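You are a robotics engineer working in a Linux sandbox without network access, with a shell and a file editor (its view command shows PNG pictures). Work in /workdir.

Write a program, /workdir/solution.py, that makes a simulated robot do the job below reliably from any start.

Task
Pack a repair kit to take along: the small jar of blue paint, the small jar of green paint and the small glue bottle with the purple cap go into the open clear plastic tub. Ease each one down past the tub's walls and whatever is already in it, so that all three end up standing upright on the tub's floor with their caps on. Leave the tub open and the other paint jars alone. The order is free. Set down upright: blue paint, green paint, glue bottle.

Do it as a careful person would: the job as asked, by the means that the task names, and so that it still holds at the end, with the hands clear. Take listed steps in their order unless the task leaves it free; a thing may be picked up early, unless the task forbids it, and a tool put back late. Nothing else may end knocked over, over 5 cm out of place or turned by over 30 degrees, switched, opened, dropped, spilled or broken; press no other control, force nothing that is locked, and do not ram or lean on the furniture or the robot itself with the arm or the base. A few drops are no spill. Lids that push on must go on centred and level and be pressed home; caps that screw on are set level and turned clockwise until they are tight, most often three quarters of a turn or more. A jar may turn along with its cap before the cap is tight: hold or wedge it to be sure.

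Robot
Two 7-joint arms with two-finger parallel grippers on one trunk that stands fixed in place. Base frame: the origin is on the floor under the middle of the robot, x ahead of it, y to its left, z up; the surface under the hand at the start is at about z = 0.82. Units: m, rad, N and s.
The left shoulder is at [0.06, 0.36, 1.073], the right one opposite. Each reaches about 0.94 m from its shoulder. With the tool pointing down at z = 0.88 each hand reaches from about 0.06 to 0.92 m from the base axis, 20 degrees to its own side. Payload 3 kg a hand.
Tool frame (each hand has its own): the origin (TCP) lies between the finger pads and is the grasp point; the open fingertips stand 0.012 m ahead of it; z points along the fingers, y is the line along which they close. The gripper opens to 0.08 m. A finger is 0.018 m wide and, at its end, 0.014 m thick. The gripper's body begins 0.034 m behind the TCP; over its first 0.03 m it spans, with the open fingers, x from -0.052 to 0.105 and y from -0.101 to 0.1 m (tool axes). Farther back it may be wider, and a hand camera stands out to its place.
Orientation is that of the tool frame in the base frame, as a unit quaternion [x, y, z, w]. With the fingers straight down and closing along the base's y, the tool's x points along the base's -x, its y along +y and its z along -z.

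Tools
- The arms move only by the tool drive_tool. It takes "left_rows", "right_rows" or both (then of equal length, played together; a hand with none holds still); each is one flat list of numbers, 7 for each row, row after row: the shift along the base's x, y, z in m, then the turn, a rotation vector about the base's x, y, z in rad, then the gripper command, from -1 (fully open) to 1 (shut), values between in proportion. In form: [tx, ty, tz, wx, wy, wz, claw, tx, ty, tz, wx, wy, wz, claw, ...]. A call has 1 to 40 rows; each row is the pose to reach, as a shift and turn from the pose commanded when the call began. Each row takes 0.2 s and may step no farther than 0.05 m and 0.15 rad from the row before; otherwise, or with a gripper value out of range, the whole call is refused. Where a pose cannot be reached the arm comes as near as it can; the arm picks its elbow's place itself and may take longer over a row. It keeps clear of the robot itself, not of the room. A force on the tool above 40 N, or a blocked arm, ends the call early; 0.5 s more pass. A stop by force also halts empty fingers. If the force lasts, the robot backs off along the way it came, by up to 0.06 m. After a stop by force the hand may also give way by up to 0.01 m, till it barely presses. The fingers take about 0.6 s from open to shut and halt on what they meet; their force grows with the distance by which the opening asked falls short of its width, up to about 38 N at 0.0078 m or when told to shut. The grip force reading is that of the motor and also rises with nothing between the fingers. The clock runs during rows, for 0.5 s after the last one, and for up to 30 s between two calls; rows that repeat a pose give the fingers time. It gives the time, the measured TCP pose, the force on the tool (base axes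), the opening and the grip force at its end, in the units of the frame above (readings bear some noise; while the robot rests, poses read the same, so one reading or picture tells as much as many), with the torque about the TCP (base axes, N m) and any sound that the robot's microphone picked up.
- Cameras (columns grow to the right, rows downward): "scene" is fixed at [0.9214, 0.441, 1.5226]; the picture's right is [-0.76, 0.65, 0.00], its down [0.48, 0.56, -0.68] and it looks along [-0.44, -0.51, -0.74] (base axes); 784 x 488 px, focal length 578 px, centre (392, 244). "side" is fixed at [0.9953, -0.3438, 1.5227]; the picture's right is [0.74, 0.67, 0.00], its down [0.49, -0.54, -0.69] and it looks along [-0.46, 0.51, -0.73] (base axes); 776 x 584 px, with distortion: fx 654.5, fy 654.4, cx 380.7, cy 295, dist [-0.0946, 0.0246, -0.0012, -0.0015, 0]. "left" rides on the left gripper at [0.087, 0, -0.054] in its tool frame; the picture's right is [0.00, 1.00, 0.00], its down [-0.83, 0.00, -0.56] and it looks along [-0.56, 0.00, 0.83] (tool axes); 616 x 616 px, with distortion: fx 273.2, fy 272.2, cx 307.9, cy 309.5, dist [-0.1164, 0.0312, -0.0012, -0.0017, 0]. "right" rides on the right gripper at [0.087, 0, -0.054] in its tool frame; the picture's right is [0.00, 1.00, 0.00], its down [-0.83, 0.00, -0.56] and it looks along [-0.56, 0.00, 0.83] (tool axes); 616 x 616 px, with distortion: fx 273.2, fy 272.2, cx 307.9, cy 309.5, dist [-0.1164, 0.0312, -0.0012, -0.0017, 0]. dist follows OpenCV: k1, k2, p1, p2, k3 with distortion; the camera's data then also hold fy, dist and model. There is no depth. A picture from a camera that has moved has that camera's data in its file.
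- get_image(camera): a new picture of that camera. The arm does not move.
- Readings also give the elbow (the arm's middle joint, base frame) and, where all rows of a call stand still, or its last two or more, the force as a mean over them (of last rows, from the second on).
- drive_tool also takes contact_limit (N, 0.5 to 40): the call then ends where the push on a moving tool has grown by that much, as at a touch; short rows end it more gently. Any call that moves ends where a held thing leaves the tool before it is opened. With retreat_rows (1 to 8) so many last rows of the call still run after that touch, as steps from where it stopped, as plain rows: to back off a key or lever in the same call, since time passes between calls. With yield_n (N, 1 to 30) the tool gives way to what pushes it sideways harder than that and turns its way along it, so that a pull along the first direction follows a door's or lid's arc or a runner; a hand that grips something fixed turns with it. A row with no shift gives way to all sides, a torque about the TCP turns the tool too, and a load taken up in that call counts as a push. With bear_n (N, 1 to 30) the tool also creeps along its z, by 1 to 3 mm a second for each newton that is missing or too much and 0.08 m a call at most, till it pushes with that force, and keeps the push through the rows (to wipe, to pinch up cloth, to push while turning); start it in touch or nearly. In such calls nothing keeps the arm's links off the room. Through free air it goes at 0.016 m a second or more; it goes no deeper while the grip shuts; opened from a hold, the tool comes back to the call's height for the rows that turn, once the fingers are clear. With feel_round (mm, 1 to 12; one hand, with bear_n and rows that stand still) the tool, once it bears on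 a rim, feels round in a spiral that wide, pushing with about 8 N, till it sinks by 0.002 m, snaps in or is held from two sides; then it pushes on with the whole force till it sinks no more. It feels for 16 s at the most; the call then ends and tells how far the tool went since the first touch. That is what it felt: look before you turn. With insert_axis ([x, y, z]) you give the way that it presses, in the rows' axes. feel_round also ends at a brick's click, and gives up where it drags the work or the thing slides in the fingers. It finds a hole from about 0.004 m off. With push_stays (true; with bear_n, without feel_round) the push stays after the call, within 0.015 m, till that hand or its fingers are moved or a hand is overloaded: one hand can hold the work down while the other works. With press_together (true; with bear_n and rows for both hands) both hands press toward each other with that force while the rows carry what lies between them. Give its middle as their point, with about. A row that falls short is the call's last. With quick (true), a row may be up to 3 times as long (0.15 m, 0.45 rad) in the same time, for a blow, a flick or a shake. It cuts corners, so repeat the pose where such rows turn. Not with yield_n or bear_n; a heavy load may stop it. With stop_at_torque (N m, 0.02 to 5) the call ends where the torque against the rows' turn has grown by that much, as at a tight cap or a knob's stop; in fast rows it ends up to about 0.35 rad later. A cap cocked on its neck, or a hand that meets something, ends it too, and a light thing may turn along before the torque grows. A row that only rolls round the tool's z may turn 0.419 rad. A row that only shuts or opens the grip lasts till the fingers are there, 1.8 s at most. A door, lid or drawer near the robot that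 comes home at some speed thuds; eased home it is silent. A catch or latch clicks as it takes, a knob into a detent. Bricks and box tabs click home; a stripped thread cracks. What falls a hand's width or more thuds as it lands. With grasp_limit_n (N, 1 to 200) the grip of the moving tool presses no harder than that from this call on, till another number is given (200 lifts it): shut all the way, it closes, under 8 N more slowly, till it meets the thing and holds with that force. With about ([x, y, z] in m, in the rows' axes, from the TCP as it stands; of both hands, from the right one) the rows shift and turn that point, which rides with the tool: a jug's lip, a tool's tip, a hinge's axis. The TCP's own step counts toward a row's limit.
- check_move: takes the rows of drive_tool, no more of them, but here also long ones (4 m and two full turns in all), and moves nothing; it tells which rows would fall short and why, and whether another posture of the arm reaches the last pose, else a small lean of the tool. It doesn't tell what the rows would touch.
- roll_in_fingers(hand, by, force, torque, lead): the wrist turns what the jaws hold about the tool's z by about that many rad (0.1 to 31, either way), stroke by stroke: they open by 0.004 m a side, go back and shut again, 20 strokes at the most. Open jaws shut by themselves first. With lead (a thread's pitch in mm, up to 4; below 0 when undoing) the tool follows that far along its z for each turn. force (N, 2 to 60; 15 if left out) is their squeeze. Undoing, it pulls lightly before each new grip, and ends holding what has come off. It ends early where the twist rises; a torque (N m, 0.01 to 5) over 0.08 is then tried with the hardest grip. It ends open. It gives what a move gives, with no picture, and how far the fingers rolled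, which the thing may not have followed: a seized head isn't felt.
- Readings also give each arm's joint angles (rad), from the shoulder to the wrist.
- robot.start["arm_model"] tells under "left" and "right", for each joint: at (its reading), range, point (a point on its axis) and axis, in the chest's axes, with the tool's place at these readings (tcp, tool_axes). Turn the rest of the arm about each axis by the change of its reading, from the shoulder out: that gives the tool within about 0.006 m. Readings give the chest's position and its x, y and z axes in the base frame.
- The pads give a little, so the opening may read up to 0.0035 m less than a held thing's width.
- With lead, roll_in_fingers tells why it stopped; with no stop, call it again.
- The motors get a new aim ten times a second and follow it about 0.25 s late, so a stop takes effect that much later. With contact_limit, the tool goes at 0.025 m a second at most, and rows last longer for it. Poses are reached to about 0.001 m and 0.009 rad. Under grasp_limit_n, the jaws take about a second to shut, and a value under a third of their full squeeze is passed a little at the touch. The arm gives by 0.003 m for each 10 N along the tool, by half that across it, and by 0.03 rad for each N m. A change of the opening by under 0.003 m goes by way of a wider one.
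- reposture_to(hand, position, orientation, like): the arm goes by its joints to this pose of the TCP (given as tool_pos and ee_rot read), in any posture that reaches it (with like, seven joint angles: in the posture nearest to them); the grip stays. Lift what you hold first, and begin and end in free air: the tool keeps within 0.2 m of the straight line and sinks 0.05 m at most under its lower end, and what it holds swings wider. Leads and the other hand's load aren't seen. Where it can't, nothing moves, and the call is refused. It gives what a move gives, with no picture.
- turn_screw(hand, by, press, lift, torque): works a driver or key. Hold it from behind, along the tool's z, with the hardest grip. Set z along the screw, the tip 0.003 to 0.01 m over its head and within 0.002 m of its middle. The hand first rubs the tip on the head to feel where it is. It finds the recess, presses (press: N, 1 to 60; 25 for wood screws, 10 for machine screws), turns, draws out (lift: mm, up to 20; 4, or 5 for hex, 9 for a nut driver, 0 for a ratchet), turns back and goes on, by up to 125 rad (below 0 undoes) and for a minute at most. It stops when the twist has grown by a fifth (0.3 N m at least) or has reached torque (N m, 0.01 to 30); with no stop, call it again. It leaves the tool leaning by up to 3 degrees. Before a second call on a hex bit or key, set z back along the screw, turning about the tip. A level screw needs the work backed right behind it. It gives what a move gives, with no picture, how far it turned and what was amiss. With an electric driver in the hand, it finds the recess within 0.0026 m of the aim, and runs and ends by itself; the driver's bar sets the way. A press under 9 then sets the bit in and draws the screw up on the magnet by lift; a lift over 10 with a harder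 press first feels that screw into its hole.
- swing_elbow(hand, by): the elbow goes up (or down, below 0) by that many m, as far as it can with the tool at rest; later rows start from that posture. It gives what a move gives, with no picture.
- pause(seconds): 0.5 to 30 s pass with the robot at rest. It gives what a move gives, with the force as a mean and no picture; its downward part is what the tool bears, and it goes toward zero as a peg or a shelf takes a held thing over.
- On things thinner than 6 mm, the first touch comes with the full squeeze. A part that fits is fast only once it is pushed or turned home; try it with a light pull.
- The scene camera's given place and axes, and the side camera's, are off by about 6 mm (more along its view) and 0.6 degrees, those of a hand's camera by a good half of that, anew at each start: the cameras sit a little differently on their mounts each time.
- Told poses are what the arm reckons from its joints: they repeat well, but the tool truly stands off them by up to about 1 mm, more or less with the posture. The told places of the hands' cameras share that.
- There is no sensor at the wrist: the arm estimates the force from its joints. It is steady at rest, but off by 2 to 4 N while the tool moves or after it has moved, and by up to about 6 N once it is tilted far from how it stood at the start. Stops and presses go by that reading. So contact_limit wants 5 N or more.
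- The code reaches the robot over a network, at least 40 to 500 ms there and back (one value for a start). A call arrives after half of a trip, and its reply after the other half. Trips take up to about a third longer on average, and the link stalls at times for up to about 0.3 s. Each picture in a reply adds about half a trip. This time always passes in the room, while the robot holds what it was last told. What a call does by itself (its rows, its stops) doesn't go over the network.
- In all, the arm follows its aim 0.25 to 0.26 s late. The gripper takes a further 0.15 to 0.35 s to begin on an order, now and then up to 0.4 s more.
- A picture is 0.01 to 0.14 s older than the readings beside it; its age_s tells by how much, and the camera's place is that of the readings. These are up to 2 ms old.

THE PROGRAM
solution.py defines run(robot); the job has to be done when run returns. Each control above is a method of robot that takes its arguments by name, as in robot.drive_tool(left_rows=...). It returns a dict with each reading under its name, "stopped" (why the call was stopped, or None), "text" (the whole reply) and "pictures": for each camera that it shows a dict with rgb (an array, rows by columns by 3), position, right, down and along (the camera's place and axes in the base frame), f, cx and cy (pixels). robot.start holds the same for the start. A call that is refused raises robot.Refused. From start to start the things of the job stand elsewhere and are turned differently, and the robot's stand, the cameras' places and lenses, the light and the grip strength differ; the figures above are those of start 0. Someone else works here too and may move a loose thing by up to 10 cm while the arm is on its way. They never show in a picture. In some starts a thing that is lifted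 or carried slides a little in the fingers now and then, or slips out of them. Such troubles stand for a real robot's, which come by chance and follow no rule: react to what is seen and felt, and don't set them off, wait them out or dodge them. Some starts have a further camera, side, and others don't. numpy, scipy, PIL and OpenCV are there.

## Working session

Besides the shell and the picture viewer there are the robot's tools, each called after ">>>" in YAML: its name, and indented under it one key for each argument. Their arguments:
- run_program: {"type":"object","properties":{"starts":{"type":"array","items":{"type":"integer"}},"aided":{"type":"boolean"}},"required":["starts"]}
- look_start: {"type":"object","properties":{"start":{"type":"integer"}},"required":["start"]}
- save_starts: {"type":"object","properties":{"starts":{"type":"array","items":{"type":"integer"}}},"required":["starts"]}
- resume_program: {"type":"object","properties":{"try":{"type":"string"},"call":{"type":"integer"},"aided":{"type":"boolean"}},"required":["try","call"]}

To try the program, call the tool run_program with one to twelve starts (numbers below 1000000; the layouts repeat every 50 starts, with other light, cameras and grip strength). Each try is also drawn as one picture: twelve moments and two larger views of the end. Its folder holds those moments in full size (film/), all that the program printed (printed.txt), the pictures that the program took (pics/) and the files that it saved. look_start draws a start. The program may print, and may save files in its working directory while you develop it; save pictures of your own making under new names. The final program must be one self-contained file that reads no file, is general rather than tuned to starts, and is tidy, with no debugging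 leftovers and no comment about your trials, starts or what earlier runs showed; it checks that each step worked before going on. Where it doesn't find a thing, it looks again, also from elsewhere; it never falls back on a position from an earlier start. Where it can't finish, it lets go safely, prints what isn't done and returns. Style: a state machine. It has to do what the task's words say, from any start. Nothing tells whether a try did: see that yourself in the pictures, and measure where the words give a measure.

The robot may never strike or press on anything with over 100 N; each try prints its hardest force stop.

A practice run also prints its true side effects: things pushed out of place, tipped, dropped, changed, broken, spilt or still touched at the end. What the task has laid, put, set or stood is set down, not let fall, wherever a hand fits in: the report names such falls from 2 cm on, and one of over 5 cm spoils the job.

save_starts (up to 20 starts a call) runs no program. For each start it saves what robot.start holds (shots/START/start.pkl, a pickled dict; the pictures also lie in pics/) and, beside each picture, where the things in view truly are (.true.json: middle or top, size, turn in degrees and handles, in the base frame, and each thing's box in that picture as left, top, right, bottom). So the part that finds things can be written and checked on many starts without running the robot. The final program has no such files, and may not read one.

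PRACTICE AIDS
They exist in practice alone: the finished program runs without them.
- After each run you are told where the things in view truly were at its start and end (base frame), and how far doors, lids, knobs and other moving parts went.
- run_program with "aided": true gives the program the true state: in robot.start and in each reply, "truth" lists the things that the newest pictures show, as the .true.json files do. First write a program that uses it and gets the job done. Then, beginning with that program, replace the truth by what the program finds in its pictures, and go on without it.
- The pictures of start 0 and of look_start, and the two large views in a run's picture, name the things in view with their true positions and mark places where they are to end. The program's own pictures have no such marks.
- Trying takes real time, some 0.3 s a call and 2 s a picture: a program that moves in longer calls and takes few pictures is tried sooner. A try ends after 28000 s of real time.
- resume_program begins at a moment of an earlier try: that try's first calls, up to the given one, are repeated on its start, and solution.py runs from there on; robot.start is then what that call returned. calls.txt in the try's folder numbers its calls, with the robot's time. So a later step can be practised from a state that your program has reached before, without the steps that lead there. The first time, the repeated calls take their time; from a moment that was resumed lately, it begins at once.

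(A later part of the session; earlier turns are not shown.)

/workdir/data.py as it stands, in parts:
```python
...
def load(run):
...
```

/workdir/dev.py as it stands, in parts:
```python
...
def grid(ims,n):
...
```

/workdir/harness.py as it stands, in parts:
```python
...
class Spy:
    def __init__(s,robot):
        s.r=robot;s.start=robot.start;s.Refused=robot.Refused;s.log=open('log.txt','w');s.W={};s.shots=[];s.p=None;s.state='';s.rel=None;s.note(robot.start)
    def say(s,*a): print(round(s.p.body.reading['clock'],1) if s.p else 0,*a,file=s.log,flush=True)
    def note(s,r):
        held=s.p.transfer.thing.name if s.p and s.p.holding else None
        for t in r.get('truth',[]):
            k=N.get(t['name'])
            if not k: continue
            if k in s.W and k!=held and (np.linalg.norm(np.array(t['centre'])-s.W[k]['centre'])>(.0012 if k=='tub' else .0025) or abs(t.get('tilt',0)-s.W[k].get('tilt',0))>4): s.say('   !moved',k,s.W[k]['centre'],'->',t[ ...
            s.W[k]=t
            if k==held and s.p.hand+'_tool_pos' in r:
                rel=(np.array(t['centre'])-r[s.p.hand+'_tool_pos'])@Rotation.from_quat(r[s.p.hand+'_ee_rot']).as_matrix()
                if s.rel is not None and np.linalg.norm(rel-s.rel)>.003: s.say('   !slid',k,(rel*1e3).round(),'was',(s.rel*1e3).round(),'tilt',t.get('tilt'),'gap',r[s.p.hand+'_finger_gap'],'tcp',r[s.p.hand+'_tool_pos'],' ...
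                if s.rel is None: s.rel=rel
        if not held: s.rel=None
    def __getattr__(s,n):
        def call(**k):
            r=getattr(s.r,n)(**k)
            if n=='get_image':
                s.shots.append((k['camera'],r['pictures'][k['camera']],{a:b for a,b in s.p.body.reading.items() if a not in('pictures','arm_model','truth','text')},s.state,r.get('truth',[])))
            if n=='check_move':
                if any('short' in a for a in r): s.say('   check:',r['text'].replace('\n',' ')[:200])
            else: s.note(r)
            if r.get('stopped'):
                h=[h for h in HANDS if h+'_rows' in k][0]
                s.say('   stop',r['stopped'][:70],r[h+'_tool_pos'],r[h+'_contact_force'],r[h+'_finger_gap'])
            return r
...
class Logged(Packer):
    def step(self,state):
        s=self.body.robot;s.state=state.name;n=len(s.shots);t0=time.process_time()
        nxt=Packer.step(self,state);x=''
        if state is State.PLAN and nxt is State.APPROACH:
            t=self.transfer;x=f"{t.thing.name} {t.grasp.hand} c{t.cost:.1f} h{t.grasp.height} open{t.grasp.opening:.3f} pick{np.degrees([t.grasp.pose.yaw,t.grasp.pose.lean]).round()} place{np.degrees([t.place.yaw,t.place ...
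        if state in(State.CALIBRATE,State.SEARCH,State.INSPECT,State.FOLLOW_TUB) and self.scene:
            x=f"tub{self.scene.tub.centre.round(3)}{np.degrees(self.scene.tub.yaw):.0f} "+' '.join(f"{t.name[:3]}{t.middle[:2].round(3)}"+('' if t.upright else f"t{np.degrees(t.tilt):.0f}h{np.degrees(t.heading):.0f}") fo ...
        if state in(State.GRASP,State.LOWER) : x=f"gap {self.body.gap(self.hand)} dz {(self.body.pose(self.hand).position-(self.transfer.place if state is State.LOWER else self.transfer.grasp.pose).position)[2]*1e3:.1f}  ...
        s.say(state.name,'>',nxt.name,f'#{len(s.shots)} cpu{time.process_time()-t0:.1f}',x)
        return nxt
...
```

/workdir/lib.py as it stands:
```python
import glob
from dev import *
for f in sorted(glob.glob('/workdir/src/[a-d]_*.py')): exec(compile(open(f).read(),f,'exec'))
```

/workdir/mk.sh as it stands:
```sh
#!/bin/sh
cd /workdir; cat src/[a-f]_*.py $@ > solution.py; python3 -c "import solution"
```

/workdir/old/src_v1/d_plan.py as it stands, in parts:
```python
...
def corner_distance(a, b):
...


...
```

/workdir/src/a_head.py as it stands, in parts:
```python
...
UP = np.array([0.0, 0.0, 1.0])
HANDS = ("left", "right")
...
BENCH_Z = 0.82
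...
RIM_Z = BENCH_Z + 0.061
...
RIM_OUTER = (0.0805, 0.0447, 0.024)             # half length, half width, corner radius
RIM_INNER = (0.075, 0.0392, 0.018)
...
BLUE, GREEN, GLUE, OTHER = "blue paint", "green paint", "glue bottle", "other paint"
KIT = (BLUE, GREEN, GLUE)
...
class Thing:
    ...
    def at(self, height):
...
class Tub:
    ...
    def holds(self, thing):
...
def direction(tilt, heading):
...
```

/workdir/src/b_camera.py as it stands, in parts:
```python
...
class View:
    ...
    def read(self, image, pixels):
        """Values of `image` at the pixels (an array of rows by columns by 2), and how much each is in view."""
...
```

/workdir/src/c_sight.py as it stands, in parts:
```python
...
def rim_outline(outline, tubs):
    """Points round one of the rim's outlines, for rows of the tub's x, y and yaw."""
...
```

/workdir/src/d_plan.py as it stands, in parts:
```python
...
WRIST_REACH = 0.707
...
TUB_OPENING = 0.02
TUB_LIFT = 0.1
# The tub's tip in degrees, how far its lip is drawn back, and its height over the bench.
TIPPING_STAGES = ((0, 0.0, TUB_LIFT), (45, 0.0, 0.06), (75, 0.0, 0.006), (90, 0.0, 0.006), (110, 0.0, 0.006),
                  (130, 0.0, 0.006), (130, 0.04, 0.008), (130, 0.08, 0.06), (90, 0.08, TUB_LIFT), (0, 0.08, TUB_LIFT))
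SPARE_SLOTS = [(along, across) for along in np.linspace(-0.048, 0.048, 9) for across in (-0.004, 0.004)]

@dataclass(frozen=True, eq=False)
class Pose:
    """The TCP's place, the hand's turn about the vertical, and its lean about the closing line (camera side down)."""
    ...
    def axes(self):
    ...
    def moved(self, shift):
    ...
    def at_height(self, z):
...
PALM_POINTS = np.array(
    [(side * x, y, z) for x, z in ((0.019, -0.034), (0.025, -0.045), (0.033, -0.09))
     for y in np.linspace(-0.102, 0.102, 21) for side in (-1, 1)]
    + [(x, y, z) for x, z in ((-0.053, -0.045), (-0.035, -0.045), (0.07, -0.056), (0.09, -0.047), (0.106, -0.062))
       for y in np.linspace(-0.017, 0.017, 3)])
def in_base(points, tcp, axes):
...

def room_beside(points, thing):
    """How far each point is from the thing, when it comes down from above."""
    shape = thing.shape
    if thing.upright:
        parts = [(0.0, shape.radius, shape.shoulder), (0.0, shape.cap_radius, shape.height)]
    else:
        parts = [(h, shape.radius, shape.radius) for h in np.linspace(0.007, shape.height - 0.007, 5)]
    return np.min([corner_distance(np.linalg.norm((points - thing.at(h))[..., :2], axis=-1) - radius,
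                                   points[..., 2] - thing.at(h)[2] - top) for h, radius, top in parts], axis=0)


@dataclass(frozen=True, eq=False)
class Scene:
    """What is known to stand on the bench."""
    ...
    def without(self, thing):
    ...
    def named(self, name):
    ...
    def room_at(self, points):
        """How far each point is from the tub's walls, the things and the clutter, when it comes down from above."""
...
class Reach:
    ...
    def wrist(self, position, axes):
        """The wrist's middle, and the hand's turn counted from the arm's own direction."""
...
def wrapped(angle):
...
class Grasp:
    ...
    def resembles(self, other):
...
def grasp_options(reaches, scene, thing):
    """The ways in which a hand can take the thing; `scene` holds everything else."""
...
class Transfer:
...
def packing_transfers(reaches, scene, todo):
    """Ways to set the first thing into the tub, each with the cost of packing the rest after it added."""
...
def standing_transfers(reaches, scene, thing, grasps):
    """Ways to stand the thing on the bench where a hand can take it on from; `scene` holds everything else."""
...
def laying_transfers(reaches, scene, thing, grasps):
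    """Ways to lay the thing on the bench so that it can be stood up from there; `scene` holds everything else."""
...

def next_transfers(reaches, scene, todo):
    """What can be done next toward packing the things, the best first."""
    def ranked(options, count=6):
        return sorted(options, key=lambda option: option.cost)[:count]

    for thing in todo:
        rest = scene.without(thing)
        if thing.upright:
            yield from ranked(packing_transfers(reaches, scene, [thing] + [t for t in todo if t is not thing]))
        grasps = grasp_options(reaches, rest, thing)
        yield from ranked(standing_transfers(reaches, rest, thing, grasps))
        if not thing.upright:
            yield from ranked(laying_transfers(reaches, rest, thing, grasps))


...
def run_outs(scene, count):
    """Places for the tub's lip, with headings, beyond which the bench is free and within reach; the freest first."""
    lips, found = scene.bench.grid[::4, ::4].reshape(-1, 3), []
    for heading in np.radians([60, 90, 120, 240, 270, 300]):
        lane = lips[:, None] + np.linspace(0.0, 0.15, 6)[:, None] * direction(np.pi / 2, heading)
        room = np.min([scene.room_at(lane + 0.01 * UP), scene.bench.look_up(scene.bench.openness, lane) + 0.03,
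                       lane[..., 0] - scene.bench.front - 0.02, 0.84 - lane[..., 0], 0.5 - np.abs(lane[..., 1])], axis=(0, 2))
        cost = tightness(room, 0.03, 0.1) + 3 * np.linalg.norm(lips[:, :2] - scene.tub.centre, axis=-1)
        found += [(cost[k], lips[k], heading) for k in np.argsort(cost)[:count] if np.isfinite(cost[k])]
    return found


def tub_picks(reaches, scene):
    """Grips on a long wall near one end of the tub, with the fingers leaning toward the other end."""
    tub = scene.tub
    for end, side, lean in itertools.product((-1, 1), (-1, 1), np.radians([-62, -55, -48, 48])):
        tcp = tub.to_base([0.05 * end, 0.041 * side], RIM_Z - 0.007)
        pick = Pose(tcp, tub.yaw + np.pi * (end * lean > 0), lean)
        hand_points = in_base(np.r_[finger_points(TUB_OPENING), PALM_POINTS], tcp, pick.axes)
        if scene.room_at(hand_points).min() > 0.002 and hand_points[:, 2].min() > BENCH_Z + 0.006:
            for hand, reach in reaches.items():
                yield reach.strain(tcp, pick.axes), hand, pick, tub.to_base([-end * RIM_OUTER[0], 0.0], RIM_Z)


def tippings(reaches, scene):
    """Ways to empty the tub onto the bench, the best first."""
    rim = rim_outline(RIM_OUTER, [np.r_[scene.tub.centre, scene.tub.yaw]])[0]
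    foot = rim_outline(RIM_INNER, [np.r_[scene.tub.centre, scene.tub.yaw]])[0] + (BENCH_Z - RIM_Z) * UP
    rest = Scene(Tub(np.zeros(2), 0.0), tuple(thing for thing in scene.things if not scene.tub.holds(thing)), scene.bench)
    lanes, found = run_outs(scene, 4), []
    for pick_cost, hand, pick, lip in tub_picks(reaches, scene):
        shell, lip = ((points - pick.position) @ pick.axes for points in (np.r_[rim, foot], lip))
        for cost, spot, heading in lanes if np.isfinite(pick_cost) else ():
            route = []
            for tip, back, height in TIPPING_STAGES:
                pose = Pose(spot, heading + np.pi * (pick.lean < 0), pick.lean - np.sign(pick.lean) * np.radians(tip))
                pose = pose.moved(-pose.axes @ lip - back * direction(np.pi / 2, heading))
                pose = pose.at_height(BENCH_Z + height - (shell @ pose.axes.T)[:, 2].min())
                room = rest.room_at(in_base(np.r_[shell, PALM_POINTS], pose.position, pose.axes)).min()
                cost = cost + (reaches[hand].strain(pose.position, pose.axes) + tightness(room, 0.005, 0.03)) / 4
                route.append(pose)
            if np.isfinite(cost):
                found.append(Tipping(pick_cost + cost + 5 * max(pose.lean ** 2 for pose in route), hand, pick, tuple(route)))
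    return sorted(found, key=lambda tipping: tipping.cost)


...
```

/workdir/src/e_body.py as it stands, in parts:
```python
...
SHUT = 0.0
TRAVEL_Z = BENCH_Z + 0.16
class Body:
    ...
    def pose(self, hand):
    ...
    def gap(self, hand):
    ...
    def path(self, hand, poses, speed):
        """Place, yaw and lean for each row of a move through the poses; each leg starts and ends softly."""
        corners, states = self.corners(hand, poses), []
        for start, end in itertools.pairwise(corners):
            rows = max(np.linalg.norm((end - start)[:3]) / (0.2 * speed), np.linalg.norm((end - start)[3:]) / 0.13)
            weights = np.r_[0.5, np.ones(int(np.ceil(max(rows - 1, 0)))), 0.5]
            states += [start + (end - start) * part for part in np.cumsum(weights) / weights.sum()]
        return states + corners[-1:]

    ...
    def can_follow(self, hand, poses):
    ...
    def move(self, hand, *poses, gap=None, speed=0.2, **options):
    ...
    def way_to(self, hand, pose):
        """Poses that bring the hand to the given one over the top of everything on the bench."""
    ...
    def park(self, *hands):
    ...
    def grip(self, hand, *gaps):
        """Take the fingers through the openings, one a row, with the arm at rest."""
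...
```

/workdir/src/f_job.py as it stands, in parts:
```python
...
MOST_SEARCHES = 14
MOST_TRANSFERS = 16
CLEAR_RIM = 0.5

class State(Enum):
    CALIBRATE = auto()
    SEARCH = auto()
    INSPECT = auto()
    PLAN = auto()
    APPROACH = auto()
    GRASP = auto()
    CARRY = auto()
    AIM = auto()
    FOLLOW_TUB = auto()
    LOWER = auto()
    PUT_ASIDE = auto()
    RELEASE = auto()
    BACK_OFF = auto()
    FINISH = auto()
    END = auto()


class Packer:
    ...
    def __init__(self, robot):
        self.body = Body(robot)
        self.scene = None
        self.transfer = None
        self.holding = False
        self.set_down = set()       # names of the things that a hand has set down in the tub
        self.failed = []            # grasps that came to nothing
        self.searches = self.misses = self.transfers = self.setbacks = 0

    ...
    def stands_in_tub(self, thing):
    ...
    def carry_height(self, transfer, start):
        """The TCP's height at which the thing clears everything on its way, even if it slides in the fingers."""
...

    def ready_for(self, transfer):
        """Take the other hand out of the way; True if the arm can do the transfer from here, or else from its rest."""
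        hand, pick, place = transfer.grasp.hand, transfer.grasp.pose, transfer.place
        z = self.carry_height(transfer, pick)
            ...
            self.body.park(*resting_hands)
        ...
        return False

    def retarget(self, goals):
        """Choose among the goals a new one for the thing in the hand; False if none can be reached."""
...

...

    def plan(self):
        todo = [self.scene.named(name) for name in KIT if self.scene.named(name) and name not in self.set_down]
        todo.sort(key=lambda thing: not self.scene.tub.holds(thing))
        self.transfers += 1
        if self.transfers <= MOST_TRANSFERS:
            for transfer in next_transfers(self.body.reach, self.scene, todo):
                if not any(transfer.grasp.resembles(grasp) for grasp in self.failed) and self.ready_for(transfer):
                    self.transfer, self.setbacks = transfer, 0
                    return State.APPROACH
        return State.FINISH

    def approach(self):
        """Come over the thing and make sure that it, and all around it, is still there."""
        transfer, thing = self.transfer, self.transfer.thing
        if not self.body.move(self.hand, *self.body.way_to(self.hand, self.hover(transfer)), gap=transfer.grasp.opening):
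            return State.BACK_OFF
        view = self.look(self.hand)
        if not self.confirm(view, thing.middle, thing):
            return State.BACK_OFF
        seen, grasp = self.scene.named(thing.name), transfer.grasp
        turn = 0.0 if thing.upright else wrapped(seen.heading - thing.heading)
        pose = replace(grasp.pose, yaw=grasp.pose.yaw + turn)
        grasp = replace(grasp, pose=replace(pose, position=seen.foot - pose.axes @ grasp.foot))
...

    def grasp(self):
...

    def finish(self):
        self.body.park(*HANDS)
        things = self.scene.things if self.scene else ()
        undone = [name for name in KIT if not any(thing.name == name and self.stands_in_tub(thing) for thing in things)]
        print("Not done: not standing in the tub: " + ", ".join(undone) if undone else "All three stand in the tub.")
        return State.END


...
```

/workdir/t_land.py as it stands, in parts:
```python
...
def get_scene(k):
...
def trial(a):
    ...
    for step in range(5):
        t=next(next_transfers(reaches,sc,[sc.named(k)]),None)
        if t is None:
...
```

```bash
cd /workdir && python3 - <<'E'
s=open('src/d_plan.py').read()
a=s.index('def room_beside'); b=s.index('@dataclass(frozen=True, eq=False)\nclass Scene')
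s=s[:a]+'''def room_beside(points, thing):
    """How far each point is from the thing, when it comes down from above."""
    shape = thing.shape
    if thing.upright:
        offset = points - thing.foot
        level = np.linalg.norm(offset[..., :2], axis=-1)
        return np.minimum(corner_distance(level - shape.radius, offset[..., 2] - shape.shoulder),
                          corner_distance(level - shape.cap_radius, offset[..., 2] - shape.height))
    offsets = [points - thing.at(height) for height in np.linspace(0.004, shape.height - 0.004, 8)]
    return np.min([np.linalg.norm(np.maximum(offset, [-1, -1, 0]), axis=-1) for offset in offsets], axis=0) - shape.radius


'''+s[b:]
s=s.replace("0.041 * side], RIM_Z - 0.007)","0.041 * side], RIM_Z - 0.004)")
open('src/d_plan.py','w').write(s)

s=open('src/e_body.py').read()
s=s.replace("""            rows = max(np.linalg.norm((end - start)[:3]) / (0.2 * speed), np.linalg.norm((end - start)[3:]) / 0.13)
""","""            shift, turn = np.linalg.norm((end - start)[:3]), np.linalg.norm((end - start)[3:])
            rows = max(shift / (0.2 * speed), turn / min(0.13, speed))
""")
open('src/e_body.py','w').write(s)

s=open('src/f_job.py').read()
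s=s.replace("    BACK_OFF = auto()\n","    BACK_OFF = auto()\n    TAKE_TUB = auto()\n    TIP_OUT = auto()\n    RETURN_TUB = auto()\n")
s=s.replace("        self.transfer = None\n        self.holding","        self.transfer = None\n        self.tipping = None\n        self.holding")
s=s.replace("self.searches = self.misses = self.transfers = self.setbacks = 0","self.searches = self.misses = self.transfers = self.setbacks = self.tippings = 0")
s=s.replace("MOST_TRANSFERS = 16\n","MOST_TRANSFERS = 26\nMOST_TIPPINGS = 3\n")
a=s.index('    def ready_for'); b=s.index('    def retarget')
s=s[:a]+'''    def ready_for(self, hand, poses):
        """Take the other hand out of the way; True if the arm can follow the poses from here, or else from its rest."""
        for resting_hands in ([other for other in HANDS if other != hand], HANDS):
            self.body.park(*resting_hands)
            if self.body.can_follow(hand, [*self.body.way_to(hand, poses[0]), *poses[1:]]):
                return True
        return False

    def take_on(self, options):
        """Make the first of the transfers that the arm can do the present one."""
        for transfer in options:
            pick, place = transfer.grasp.pose, transfer.place
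            z = self.carry_height(transfer, pick)
            if any(transfer.grasp.resembles(grasp) for grasp in self.failed):
                continue
            if self.ready_for(transfer.grasp.hand, [pick, pick.at_height(z), place.at_height(z), place]):
                self.transfer, self.setbacks = transfer, 0
                return True
        return False

'''+s[b:]
a=s.index('    def plan(self)'); b=s.index('    def approach')
s=s[:a]+'''    def plan(self):
        """What has fallen into the tub comes first: pick it up, else clear its neighbours away, else tip it out."""
        self.transfers += 1
        if self.transfers > MOST_TRANSFERS:
            return State.FINISH
        reaches, scene = self.body.reach, self.scene
        inside = [thing for thing in scene.things if scene.tub.holds(thing)]
        fallen = [thing for thing in inside if thing.name not in self.set_down]
        todo = [thing for thing in map(scene.named, KIT) if thing and thing not in inside]
        if fallen:
            if self.take_on(next_transfers(reaches, scene, fallen, todo)):
                return State.APPROACH
            if self.tippings < MOST_TIPPINGS and tippings(reaches, scene):
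                if self.take_on(unpacking_transfers(reaches, scene, [thing for thing in inside if thing not in fallen])):
                    return State.APPROACH
                for self.tipping in tippings(reaches, scene)[:8]:
                    pick = self.tipping.pick
                    if self.ready_for(self.tipping.hand, [pick, pick.moved(TUB_LIFT * UP), *self.tipping.route[:-1]]):
                        return State.TAKE_TUB
        return State.APPROACH if self.take_on(next_transfers(reaches, scene, todo, [])) else State.FINISH

'''+s[b:]
s=s.replace('''    def finish(self):''','''    def take_tub(self):
        hand, pick = self.tipping.hand, self.tipping.pick
        self.tippings += 1
        self.transfer = None
        if (self.body.move(hand, *self.body.way_to(hand, pick.moved(0.06 * UP)), gap=TUB_OPENING)
                and self.body.move(hand, pick, speed=0.05, contact_limit=8)
                and 0.001 < self.body.grip(hand, 0.015, 0.01, 0.005, SHUT) < 0.009):
            return State.TIP_OUT
        return self.leave_tub()

    def tip_out(self):
        hand, pick, route = self.tipping.hand, self.tipping.pick, self.tipping.route
        if self.body.move(hand, pick.moved(TUB_LIFT * UP), route[0], speed=0.08):
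            self.body.move(hand, *route[1:], speed=0.04)
        return State.RETURN_TUB

    def return_tub(self):
        hand, pick, here = self.tipping.hand, self.tipping.pick, self.body.pose(self.tipping.hand)
        above = pick.moved(TUB_LIFT * UP)
        self.body.move(hand, here.at_height(max(here.position[2], above.position[2])), above, speed=0.08)
        self.body.move(hand, pick.moved(-0.001 * UP), speed=0.04, contact_limit=6)
        return self.leave_tub()

    def leave_tub(self):
        hand = self.tipping.hand
        self.body.grip(hand, TUB_OPENING)
        self.body.move(hand, self.body.pose(hand).at_height(TRAVEL_Z), speed=0.06)
        return State.SEARCH

    def finish(self):''')
s=s.replace('''        things = self.scene.things if self.scene else ()
        undone = [name for name in KIT if not any(thing.name == name and self.stands_in_tub(thing) for thing in things)]
        print("Not done: not standing in the tub: " + ", ".join(undone) if undone else "All three stand in the tub.")
''','''        undone = [name for name in KIT if name not in self.set_down]
        print("Not set down upright in the tub: " + ", ".join(undone) if undone else "All three stand in the tub.")
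''')
open('src/f_job.py','w').write(s)

s=open('src/d_plan.py').read()
a=s.index('def next_transfers'); b=s.index('@dataclass(frozen=True, eq=False)\nclass Tipping')
s=s[:a]+'''def ranked(options):
    return sorted(options, key=lambda option: option.cost)[:6]


def next_transfers(reaches, scene, todo, later):
    """What can be done next toward packing the things to do, with room left for the later ones; the best first."""
    for thing in todo:
        rest = scene.without(thing)
        if thing.upright and thing.name in KIT:
            others = [other for other in (*todo, *later) if other is not thing and other.name in KIT]
            yield from ranked(packing_transfers(reaches, scene, [thing, *others]))
        grasps = grasp_options(reaches, rest, thing)
        yield from ranked(standing_transfers(reaches, rest, thing, grasps))
        if not thing.upright:
            yield from ranked(laying_transfers(reaches, rest, thing, grasps))


def unpacking_transfers(reaches, scene, packed):
    """Ways to stand one of the packed things back on the bench."""
    for thing in packed:
        rest = scene.without(thing)
        yield from ranked(standing_transfers(reaches, rest, thing, grasp_options(reaches, rest, thing)))


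'''+s[b:]
open('src/d_plan.py','w').write(s)
E
sed -i 's/next_transfers(reaches,sc,\[sc.named(k)\])/next_transfers(reaches,sc,[sc.named(k)],[])/' t_land.py
python3 t_tip.py | cut -c1-130; sed -n 1,200p runs/014_start2/calls.txt | awk '{print}' | cut -c1-90 | sed -n 50,75p
```

```text
0 tub[0.67 0.1 ] 101 picks 5 lanes 24 n 1 0.6s c17.5 left pick[281. -48.] end[0.68 0.34 0.93][240.  82.]
1 tub[0.7 0.1] 175 picks 8 lanes 24 n 0 0.9s
2 tub[0.7  0.11] 63 picks 8 lanes 24 n 2 0.9s c15.1 left pick[ 63. -48.] end[0.7  0.22 0.93][240.  82.]
3 tub[0.65 0.1 ] 99 picks 5 lanes 24 n 1 0.6s c14.0 left pick[279.  48.] end[0.72 0.17 0.93][270. -82.]
4 tub[ 0.63 -0.01] 84 picks 6 lanes 24 n 8 0.7s c14.2 left pick[264. -48.] end[0.7  0.22 0.93][240.  82.]
5 tub[0.7  0.02] 51 picks 6 lanes 24 n 2 0.7s c14.7 left pick[231. -48.] end[0.66 0.24 0.93][240.  82.]
6 tub[0.79 0.17] 93 picks 5 lanes 24 n 4 0.6s c13.6 left pick[273.  48.] end[0.64 0.09 0.93][270. -82.]
7 tub[0.71 0.03] 27 picks 8 lanes 24 n 3 0.9s c16.1 left pick[207. -48.] end[0.7  0.22 0.93][240.  82.]
8 tub[0.65 0.09] 36 picks 9 lanes 24 n 0 1.0s
9 tub[0.75 0.12] 154 picks 4 lanes 24 n 0 0.5s
10 tub[0.78 0.11] -1 picks 8 lanes 24 n 0 0.9s
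11 tub[0.77 0.13] 12 picks 8 lanes 23 n 0 0.9s
12 tub[0.73 0.07] 85 picks 7 lanes 24 n 5 1.1s c15.1 left pick[ 85. -48.] end[0.7  0.16 0.93][240.  82.]
13 tub[0.77 0.1 ] 93 picks 5 lanes 24 n 2 0.6s c14.3 left pick[273.  48.] end[0.62 0.05 0.93][270. -82.]
14 tub[ 0.7 -0. ] 128 picks 6 lanes 24 n 0 0.7s
15 tub[0.72 0.2 ] 2 picks 8 lanes 24 n 0 0.9s
16 tub[0.73 0.08] 4 picks 8 lanes 24 n 4 0.9s c14.1 left pick[ 4. 48.] end[0.62 0.22 0.93][300. -82.]
17 tub[0.74 0.01] 10 picks 8 lanes 24 n 11 0.9s c13.3 left pick[10. 48.] end[0.64 0.19 0.93][270. -82.]
18 tub[0.78 0.01] 120 picks 3 lanes 24 n 0 0.4s
19 tub[0.76 0.06] 24 picks 8 lanes 24 n 0 0.9s
20 tub[0.7  0.01] 84 picks 6 lanes 24 n 0 0.7s
21 tub[ 0.71 -0.02] 173 picks 8 lanes 24 n 4 0.9s c16.4 left pick[173. -48.] end[0.72 0.16 0.93][240.  82.]
22 tub[0.72 0.07] 70 picks 7 lanes 24 n 3 0.8s c15.2 left pick[ 70. -48.] end[0.7  0.2  0.93][240.  82.]
23 tub[0.75 0.12] 85 picks 7 lanes 24 n 2 0.8s c17.0 left pick[ 85. -48.] end[0.66 0.26 0.93][240.  82.]
24 tub[0.65 0.16] 18 picks 8 lanes 24 n 0 0.9s
25 tub[ 0.71 -0.04] 32 picks 6 lanes 24 n 5 0.7s c14.0 left pick[212. -48.] end[0.68 0.16 0.93][240.  82.]
26 tub[0.78 0.11] 18 picks 8 lanes 24 n 0 0.9s
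27 tub[0.76 0.01] 22 picks 8 lanes 24 n 4 0.9s c14.7 left pick[202. -48.] end[0.68 0.18 0.93][240.  82.]
28 tub[0.69 0.07] 33 picks 7 lanes 24 n 1 0.8s c15.5 left pick[213. -48.] end[0.66 0.24 0.93][240.  82.]
29 tub[ 0.8  -0.01] 45 picks 4 lanes 24 n 4 0.5s c15.3 left pick[225. -48.] end[0.7  0.14 0.93][240.  82.]
50 84.9 s get_image
51 88.8 s drive_tool
52 88.9 s get_image
53 89.2 s get_image
54 92.9 s drive_tool
55 93.1 s get_image
56 93.3 s get_image
57 96.5 s drive_tool
58 96.6 s get_image
59 97.0 s get_image
60 100.9 s drive_tool
61 101.1 s get_image
62 101.3 s get_image
63 103.3 s drive_tool
64 103.4 s get_image
65 103.7 s get_image
66 106.2 s drive_tool
67 106.4 s get_image
68 106.7 s get_image
69 110.6 s drive_tool
70 110.8 s get_image
71 111.0 s get_image
72 113.2 s drive_tool
73 113.3 s get_image
74 113.5 s get_image
75 117.9 s drive_tool
```

```bash
cd /workdir && python3 - <<'E'
import pickle
st=pickle.load(open('shots/0/start.pkl','rb')); print({h:st['arm_model'][h]['point'][0] for h in('left','right')}, list(st.keys()))
s=open('harness.py').read()
s=s.replace("s.r=robot;s.start=robot.start;","s.r=robot;s.start={'arm_model':{h:{'point':[%r]} for h,y in(('left',1),('right',-1))},**robot.start};"%'X').replace("['X']","[[0.06,0.36*y,0.0]]")
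s=s.replace("        if state in(State.CALIBRATE,","        if nxt is State.TAKE_TUB:\n            t=self.tipping;x=f'{t.hand} c{t.cost:.1f} pick{t.pick.position.round(3)}{np.degrees([t.pick.yaw,t.pick.lean]).round()} end{t.route[5].position.round(2)}{np.degrees([t.route[5].yaw,t.route[5].lean]).round()}'\n        if state in(State.TAKE_TUB,State.TIP_OUT,State.RETURN_TUB): x=f\"gap {self.body.gap(self.tipping.hand)} tub {s.W.get('tub',{}).get('centre')} {s.W.get('tub',{}).get('yaw')} {s.W.get('tub',{}).get('tilt')}\"\n        if state in(State.CALIBRATE,")
s=s.replace("            if k in s.W and k!=held and","            if k in s.W and k!=held and s.state not in('TIP_OUT','RETURN_TUB') and")
s=s.replace("if k==held and s.p.hand","if k==held and s.p.transfer and s.p.hand")
open('harness.py','w').write(s)
open('tipexp.py','w').write('''
def _tip(self):
    s=self.body.robot;hand, pick, route = self.tipping.hand, self.tipping.pick, self.tipping.route
    for st,pose in zip([0,*TIPPING_STAGES],[pick.moved(TUB_LIFT * UP),*route]):
        ok=self.body.move(hand,pose,speed=0.06); s.get_image(camera='scene')
        s.say('  stage',st,ok,self.body.gap(hand),self.body.reading[hand+'_contact_force'],{k[:3]:(t['centre'],t.get('tilt')) for k,t in s.W.items() if k in('tub',BLUE,GREEN)})
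    return State.RETURN_TUB
Logged.tip_out=_tip
''')
E
./mk.sh harness.py tipexp.py; sed -n 40,50p runs/014_start2/calls.txt
```

```text
{'left': [0.06, 0.36, 0.0], 'right': [0.06, -0.36, 0.0]} ['stopped', 'text', 'clock', 'left_tool_pos', 'left_ee_rot', 'left_contact_force', 'left_moment', 'left_finger_gap', 'left_grip_force', 'left_joint angles', 'left_elbow', 'right_tool_pos', 'right_ee_rot', 'right_contact_force', 'right_moment', 'right_finger_gap', 'right_grip_force', 'right_joint angles', 'right_elbow', 'chest position', 'chest axes', 'pictures', 'arm_model']
40 67.5 s drive_tool
41 69.8 s drive_tool
42 75.0 s drive_tool
43 77.7 s pause
44 79.1 s drive_tool
45 82.0 s drive_tool
46 82.2 s get_image
47 82.4 s get_image
48 84.5 s drive_tool
49 84.7 s get_image
50 84.9 s get_image
```

>>> resume_program:
  try: "014_start2"
  call: 44
  aided: true

```text
start 2: the program ran to its end; ended at 151 s after 34 calls; force stops 0; side effects: pot moss green tipped; pot slate blue tipped; pot moss green was dropped, not set down; pot slate blue was dropped, not set down; picture: runs/015_start2/film.png
truly, at the start (base frame, m): slate blue paint pot middle [0.7, 0.25, 0.845], turned -90.0 degrees; carry box top [0.7, 0.11, 0.824], turned 63.0 degrees; moss green paint pot middle [0.7, -0.13, 0.845], turned -90.0 degrees; super glue bottle middle [0.66, -0.23, 0.862], turned -90.0 degrees; super glue cap middle [0.66, -0.23, 0.892], turned -90.0 degrees; slate blue pot lid middle [0.7, 0.25, 0.868], turned -90.0 degrees; yellow ochre pot lid middle [0.66, 0.35, 0.868], turned -90.0 degrees; yellow ochre paint pot middle [0.66, 0.35, 0.845], turned -90.0 degrees; storage tub middle [0.7, 0.11, 0.85], turned 63.0 degrees; moss green pot lid middle [0.7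, -0.13, 0.868], turned -90.0 degrees; lid middle [0.68, -0.5, 0.833], turned -90.0 degrees; pigment dish middle [0.85, -0.24, 0.826], turned -90.0 degrees; primer spray button middle [0.88, -0.535, 0.972], slid to -0.0 (shut 0.0, open 0.003); scouring sponge middle [0.88, -0.43, 0.836]; pencil middle [0.94, 0.315, 0.824], turned 2.0 degrees; glued barrier rail middle [0.94, 0.109, 0.836], turned -106.0 degrees
truly, at the end (base frame, m): slate blue paint pot middle [0.704, 0.08, 0.841], turned 153.0 degrees; carry box top [0.699, 0.11, 0.824], turned 63.0 degrees; moss green paint pot middle [0.673, 0.097, 0.841], turned 154.0 degrees; super glue bottle middle [0.72, 0.149, 0.866], turned -61.0 degrees; yellow ochre pot lid middle [0.66, 0.35, 0.868], turned -90.0 degrees; lid middle [0.68, -0.5, 0.833], turned -90.0 degrees; yellow ochre paint pot middle [0.66, 0.35, 0.845], turned -90.0 degrees; primer spray button middle [0.88, -0.535, 0.972], slid to -0.0 (shut 0.0, open 0.003)
truly, parts that move: primer spray button slides from 0 (shut) to 3 (open) mm: -0 at the start, -0 to -0 on the way, -0 at the end
Not set down upright in the tub: blue paint, green paint
```

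```bash
cd /workdir && cut -c1-200 runs/015_start2/log.txt
```

```text
95.1 CALIBRATE > INSPECT #10 cpu9.9 tub[0.698 0.11 ]63 oth[0.66  0.351] blu[0.703 0.08 ]t90h-117 gre[0.675 0.099]t90h66 glu[ 0.659 -0.229]
110.2 INSPECT > PLAN #11 cpu0.2 tub[0.699 0.11 ]62 oth[0.66  0.351] blu[0.704 0.078]t90h-120 gre[0.675 0.099]t90h66 glu[ 0.659 -0.229]
115.2 PLAN > APPROACH #11 cpu1.2 glue bottle right c1.2 h0.066 open0.040 pick[372.  18.] place[402.  18.] goal[0.719 0.148 0.824] tilt0
118.6 APPROACH > GRASP #12 cpu0.1 
125.1 GRASP > CARRY #12 cpu0.0 gap 0.0198 dz 0.3 in hand None
131.3 CARRY > AIM #12 cpu0.0 
131.3 AIM > LOWER #13 cpu0.2 
135.3    stop stopped in row 18 (right hand): the force on the tool changed by as mu [0.7182, 0.1471, 0.8937] [1.5, -0.1, 3.9] 0.0198
139.6 LOWER > RELEASE #13 cpu0.0 gap 0.0198 dz 0.4 in hand [ 6.  0. 26.]
143.0 RELEASE > INSPECT #13 cpu0.0 
145.1 INSPECT > PLAN #14 cpu0.2 tub[0.697 0.11 ]63 oth[0.66  0.351] blu[0.701 0.079]t90h-116 gre[0.673 0.098]t90h67 glu[0.719 0.149]
145.1 PLAN > FINISH #14 cpu0.9 
150.9 FINISH > END #14 cpu0.0 
150.9 END {'blue paint': ([0.704, 0.08, 0.841], 90), 'green paint': ([0.673, 0.097, 0.841], 90), 'glue bottle': ([0.72, 0.149, 0.866], 0), 'tub': ([0.699, 0.11, 0.85], 0), 'other paint': ([0.66, 0.35,
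```

```bash
cd /workdir && cat > t_tip2.py <<'E'
from t_land import *
import collections
C=collections.Counter()
for key in sorted(D)[:12]:
    scene,reaches=get_scene(key); scene=scene.without(scene.named(BLUE))
    rim = rim_outline(RIM_OUTER, [np.r_[scene.tub.centre, scene.tub.yaw]])[0]
    foot = rim_outline(RIM_INNER, [np.r_[scene.tub.centre, scene.tub.yaw]])[0] + (BENCH_Z - RIM_Z) * UP
    rest = Scene(Tub(np.zeros(2), 0.0), scene.things, scene.bench); lanes=run_outs(scene,4)
    for pc,hand,pick,lip in tub_picks(reaches,scene):
        if not np.isfinite(pc): continue
        C['pick',round(np.degrees(pick.lean))]+=1
        shell, lip = ((points - pick.position) @ pick.axes for points in (np.r_[rim, foot], lip))
        for cost,spot,heading in lanes:
            if (hand=='left')!=(heading>np.pi): continue
            why=None
            for tip, back, height in TIPPING_STAGES:
                pose = Pose(spot, heading + np.pi * (pick.lean < 0), pick.lean - np.sign(pick.lean) * np.radians(tip))
                pose = pose.moved(-pose.axes @ lip - back * direction(np.pi / 2, heading))
                pose = pose.at_height(BENCH_Z + height - (shell @ pose.axes.T)[:, 2].min())
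                r=reaches[hand]; w,turn=r.wrist(pose.position,pose.axes); w2=r.wrist(pose.position+.1*UP,pose.axes)[0]
                if max(np.linalg.norm(w-r.shoulder),np.linalg.norm(w2-r.shoulder))>WRIST_REACH: why=('far',tip)
                elif abs(wrapped(turn-r.idle_turn))>np.radians(138): why=('twist',tip)
                elif w[2]<BENCH_Z+.12: why=('low',tip)
                elif rest.room_at(in_base(np.r_[shell, PALM_POINTS], pose.position, pose.axes)).min()<.005: why=('room',tip)
                if why: break
            C[hand,round(np.degrees(pick.lean)),why]+=1
for k in sorted(C,key=str): print(k,C[k])
E
python3 t_tip2.py; python3 - <<'E'
import pickle,numpy as np
m=pickle.load(open('/workdir/shots/0/start.pkl','rb'))['arm_model']['left']
for k in m: print(k,np.round(m[k],3).tolist())
E
```

```text
('left', -48, ('far', 0)) 107
('left', -48, ('far', 45)) 7
('left', -48, ('room', 0)) 13
('left', -48, ('twist', 0)) 129
('left', -48, ('twist', 110)) 1
('left', -48, ('twist', 45)) 16
('left', -48, ('twist', 75)) 13
('left', 48, ('far', 0)) 103
('left', 48, ('far', 110)) 38
('left', 48, ('far', 130)) 7
('left', 48, ('far', 45)) 22
('left', 48, ('far', 75)) 26
('left', 48, ('far', 90)) 43
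('left', 48, ('room', 0)) 12
('left', 48, ('room', 110)) 2
('left', 48, ('room', 130)) 1
('left', 48, ('room', 75)) 25
('left', 48, ('room', 90)) 4
('left', 48, None) 3
('pick', -48) 34
('pick', 48) 46
('right', -48, ('far', 0)) 40
('right', -48, ('room', 75)) 1
('right', -48, ('twist', 0)) 55
('right', -48, ('twist', 110)) 1
('right', -48, ('twist', 45)) 23
('right', 48, ('far', 0)) 101
('right', 48, ('far', 110)) 8
('right', 48, ('far', 130)) 2
('right', 48, ('far', 45)) 49
('right', 48, ('far', 75)) 49
('right', 48, ('far', 90)) 25
('right', 48, ('room', 0)) 21
('right', 48, ('room', 130)) 1
('right', 48, ('room', 45)) 6
('right', 48, ('room', 75)) 2
at [0.159, -0.345, 0.142, 2.393, 0.054, 1.091, 0.267]
range [[-2.862, 2.862], [-1.728, 1.728], [-2.862, 2.862], [0.105, 3.037], [-2.862, 2.862], [-0.576, 3.124], [-3.648, 2.077]]
point [[0.06, 0.36, 0.0], [0.06, 0.36, 0.0], [-0.046, 0.377, 0.297], [0.028, 0.353, 0.325], [0.392, 0.249, 0.221], [0.392, 0.249, 0.221], [0.477, 0.226, 0.114]]
axis [[0.0, 0.0, -1.0], [0.159, 0.987, 0.0], [0.334, -0.054, -0.941], [0.288, 0.956, 0.048], [-0.856, 0.235, 0.462], [0.265, 0.964, -0.0], [-0.0, 0.0, 1.0]]Traceback (most recent call last):
  File "<stdin>", line 3, in <module>
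    return _wrapfunc(a, 'round', decimals=decimals, out=out)
    return _wrapit(obj, method, *args, **kwds)
    result = getattr(arr, method)(*args, **kwds)
numpy._core._exceptions._UFuncOutputCastingError: Cannot cast ufunc 'multiply' output from dtype('float64') to dtype('bool') with casting rule 'same_kind'
```

```bash
cd /workdir && python3 - <<'E'
s=open('src/d_plan.py').read()
s=s.replace("""TUB_LIFT = 0.1
""","""TUB_LEAN = np.radians(48)
TUB_LIFT = 0.11
""").replace("""TIPPING_STAGES = ((0, 0.0, TUB_LIFT), (45, 0.0, 0.06), (75, 0.0, 0.006), (90, 0.0, 0.006), (110, 0.0, 0.006),
                  (130, 0.0, 0.006), (130, 0.04, 0.008), (130, 0.08, 0.06), (90, 0.08, TUB_LIFT), (0, 0.08, TUB_LIFT))""",
"""TIPPING_STAGES = ((55, 0.0, TUB_LIFT), (72, 0.0, 0.006), (88, 0.0, 0.006), (104, 0.0, 0.006), (117, 0.0, 0.006),
                  (130, 0.0, 0.006), (130, 0.04, 0.008), (130, 0.05, 0.07), (55, 0.0, TUB_LIFT))""")
s=s.replace("np.radians([-62, -55, -48, 48])","(-TUB_LEAN, TUB_LEAN)")
s=s.replace("for heading in np.radians([60, 90, 120, 240, 270, 300]):","for heading in np.radians(np.arange(80, 281, 20)):")
s=s.replace("run_outs(scene, 4), []","run_outs(scene, 3), []")
s=s.replace("lips, found = scene.bench.grid[::4, ::4].reshape(-1, 3), []","lips, found = scene.bench.grid[::6, ::6].reshape(-1, 3), []")
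s=s.replace("""                room = rest.room_at(in_base(np.r_[shell, PALM_POINTS], pose.position, pose.axes)).min()
""","""                palm = in_base(PALM_POINTS, pose.position, pose.axes)
                room = min(rest.room_at(np.r_[in_base(shell, pose.position, pose.axes), palm]).min(), palm[:, 2].min() - BENCH_Z - 0.03)
""")
open('src/d_plan.py','w').write(s)
E
python3 t_tip.py | cut -c1-130
```

```text
0 tub[0.67 0.1 ] 101 picks 5 lanes 44 n 7 0.8s c13.4 left pick[281.  48.] end[0.71 0.32 0.93][280. -82.]
1 tub[0.7 0.1] 175 picks 8 lanes 32 n 0 0.9s
2 tub[0.7  0.11] 63 picks 8 lanes 44 n 5 1.2s c13.8 left pick[243.  48.] end[0.71 0.32 0.93][280. -82.]
3 tub[0.65 0.1 ] 99 picks 5 lanes 44 n 4 0.8s c14.7 left pick[279.  48.] end[0.72 0.19 0.93][260. -82.]
4 tub[ 0.63 -0.01] 84 picks 6 lanes 44 n 5 1.0s c13.6 left pick[264.  48.] end[0.72 0.16 0.93][260. -82.]
5 tub[0.7  0.02] 51 picks 6 lanes 44 n 5 0.9s c16.7 left pick[231.  48.] end[0.68 0.21 0.93][220. -82.]
6 tub[0.79 0.17] 93 picks 5 lanes 44 n 8 0.8s c14.4 left pick[273.  48.] end[0.63 0.07 0.93][260. -82.]
7 tub[0.71 0.03] 27 picks 8 lanes 24 n 0 0.7s
8 tub[0.65 0.09] 36 picks 9 lanes 44 n 2 1.4s c14.4 left pick[36. 48.] end[ 0.66 -0.03  0.93][240. -82.]
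9 tub[0.75 0.12] 154 picks 4 lanes 24 n 0 0.4s
10 tub[0.78 0.11] -1 picks 8 lanes 44 n 4 1.3s c15.4 left pick[-1. 48.] end[ 0.66 -0.03  0.93][240. -82.]
11 tub[0.77 0.13] 12 picks 8 lanes 31 n 0 0.9s
12 tub[0.73 0.07] 85 picks 7 lanes 44 n 7 1.4s c13.5 left pick[265.  48.] end[0.71 0.29 0.93][280. -82.]
13 tub[0.77 0.1 ] 93 picks 5 lanes 44 n 3 0.8s c14.7 left pick[273.  48.] end[0.63 0.16 0.93][260. -82.]
14 tub[ 0.7 -0. ] 128 picks 6 lanes 24 n 1 0.6s c16.2 left pick[308.  48.] end[0.68 0.17 0.93][280. -82.]
15 tub[0.72 0.2 ] 2 picks 8 lanes 32 n 0 0.9s
16 tub[0.73 0.08] 4 picks 8 lanes 44 n 7 1.3s c13.4 left pick[ 4. 48.] end[0.72 0.28 0.93][260. -82.]
17 tub[0.74 0.01] 10 picks 8 lanes 44 n 12 1.2s c13.4 left pick[10. 48.] end[0.74 0.17 0.93][260. -82.]
18 tub[0.78 0.01] 120 picks 3 lanes 24 n 1 0.3s c16.5 left pick[300.  48.] end[0.69 0.18 0.93][240. -82.]
19 tub[0.76 0.06] 24 picks 8 lanes 20 n 0 0.7s
20 tub[0.7  0.01] 84 picks 6 lanes 32 n 0 0.7s
21 tub[ 0.71 -0.02] 173 picks 8 lanes 24 n 2 0.7s c14.0 left pick[353.  48.] end[0.72 0.16 0.93][260. -82.]
22 tub[0.72 0.07] 70 picks 7 lanes 44 n 6 1.1s c13.8 left pick[250.  48.] end[0.71 0.32 0.93][280. -82.]
23 tub[0.75 0.12] 85 picks 7 lanes 44 n 2 1.1s c17.9 right pick[85. 48.] end[ 0.63 -0.06  0.93][100. -82.]
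24 tub[0.65 0.16] 18 picks 8 lanes 44 n 3 1.3s c13.7 left pick[18. 48.] end[0.66 0.03 0.93][240. -82.]
25 tub[ 0.71 -0.04] 32 picks 6 lanes 44 n 7 0.9s c13.7 left pick[32. 48.] end[0.71 0.29 0.93][280. -82.]
26 tub[0.78 0.11] 18 picks 8 lanes 24 n 0 0.7s
27 tub[0.76 0.01] 22 picks 8 lanes 44 n 8 1.3s c14.6 left pick[22. 48.] end[0.66 0.18 0.93][240. -82.]
28 tub[0.69 0.07] 33 picks 7 lanes 44 n 2 1.0s c16.6 left pick[33. 48.] end[0.68 0.27 0.93][220. -82.]
29 tub[ 0.8  -0.01] 45 picks 4 lanes 32 n 0 0.5s
```

```bash
cd /workdir && ./mk.sh harness.py tipexp.py
```

```text
(no output)
```

>>> resume_program:
  try: "014_start2"
  call: 44
  aided: true

```text
start 2: the program ran to its end; ended at 966 s after 592 calls; force stops 0; side effects: pot moss green tipped; pot slate blue tipped; super glue/cap is still touched; pot moss green was dropped, not set down; pot slate blue was dropped, not set down; picture: runs/016_start2/film.png
truly, at the start (base frame, m): slate blue paint pot middle [0.7, 0.25, 0.845], turned -90.0 degrees; carry box top [0.7, 0.11, 0.824], turned 63.0 degrees; moss green paint pot middle [0.7, -0.13, 0.845], turned -90.0 degrees; super glue bottle middle [0.66, -0.23, 0.862], turned -90.0 degrees; super glue cap middle [0.66, -0.23, 0.892], turned -90.0 degrees; slate blue pot lid middle [0.7, 0.25, 0.868], turned -90.0 degrees; yellow ochre pot lid middle [0.66, 0.35, 0.868], turned -90.0 degrees; yellow ochre paint pot middle [0.66, 0.35, 0.845], turned -90.0 degrees; storage tub middle [0.7, 0.11, 0.85], turned 63.0 degrees; moss green pot lid middle [0.7, -0.13, 0.868], turned -90.0 degrees; lid middle [0.68, -0.5, 0.833], turned -90.0 degrees; pigment dish middle [0.85, -0.24, 0.826], turned -90.0 degrees; primer spray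 button middle [0.88, -0.535, 0.972], slid to -0.0 (shut 0.0, open 0.003); scouring sponge middle [0.88, -0.43, 0.836]; pencil middle [0.94, 0.315, 0.824], turned 2.0 degrees; glued barrier rail middle [0.94, 0.109, 0.836], turned -106.0 degrees
truly, at the end (base frame, m): slate blue paint pot middle [0.704, 0.08, 0.841], turned 152.0 degrees; carry box top [0.7, 0.11, 0.824], turned 62.0 degrees; moss green paint pot middle [0.673, 0.097, 0.841], turned 154.0 degrees; super glue bottle middle [0.45, 0.451, 1.043], turned 51.0 degrees; super glue cap middle [0.45, 0.45, 1.073], turned 51.0 degrees; yellow ochre pot lid middle [0.66, 0.35, 0.868], turned -90.0 degrees; lid middle [0.68, -0.5, 0.833], turned -90.0 degrees; yellow ochre paint pot middle [0.66, 0.35, 0.845], turned -90.0 degrees; primer spray button middle [0.88, -0.535, 0.972], slid to -0.0 (shut 0.0, open 0.003)
truly, parts that move: primer spray button slides from 0 (shut) to 3 (open) mm: -0 at the start, -0 to -0 on the way, -0 at the end; height gauge head slides from 0 (shut) to 95 (open) mm: 60 at the start, 60 to 60 on the way, 60 at the end
Not set down upright in the tub: blue paint, green paint, glue bottle
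```

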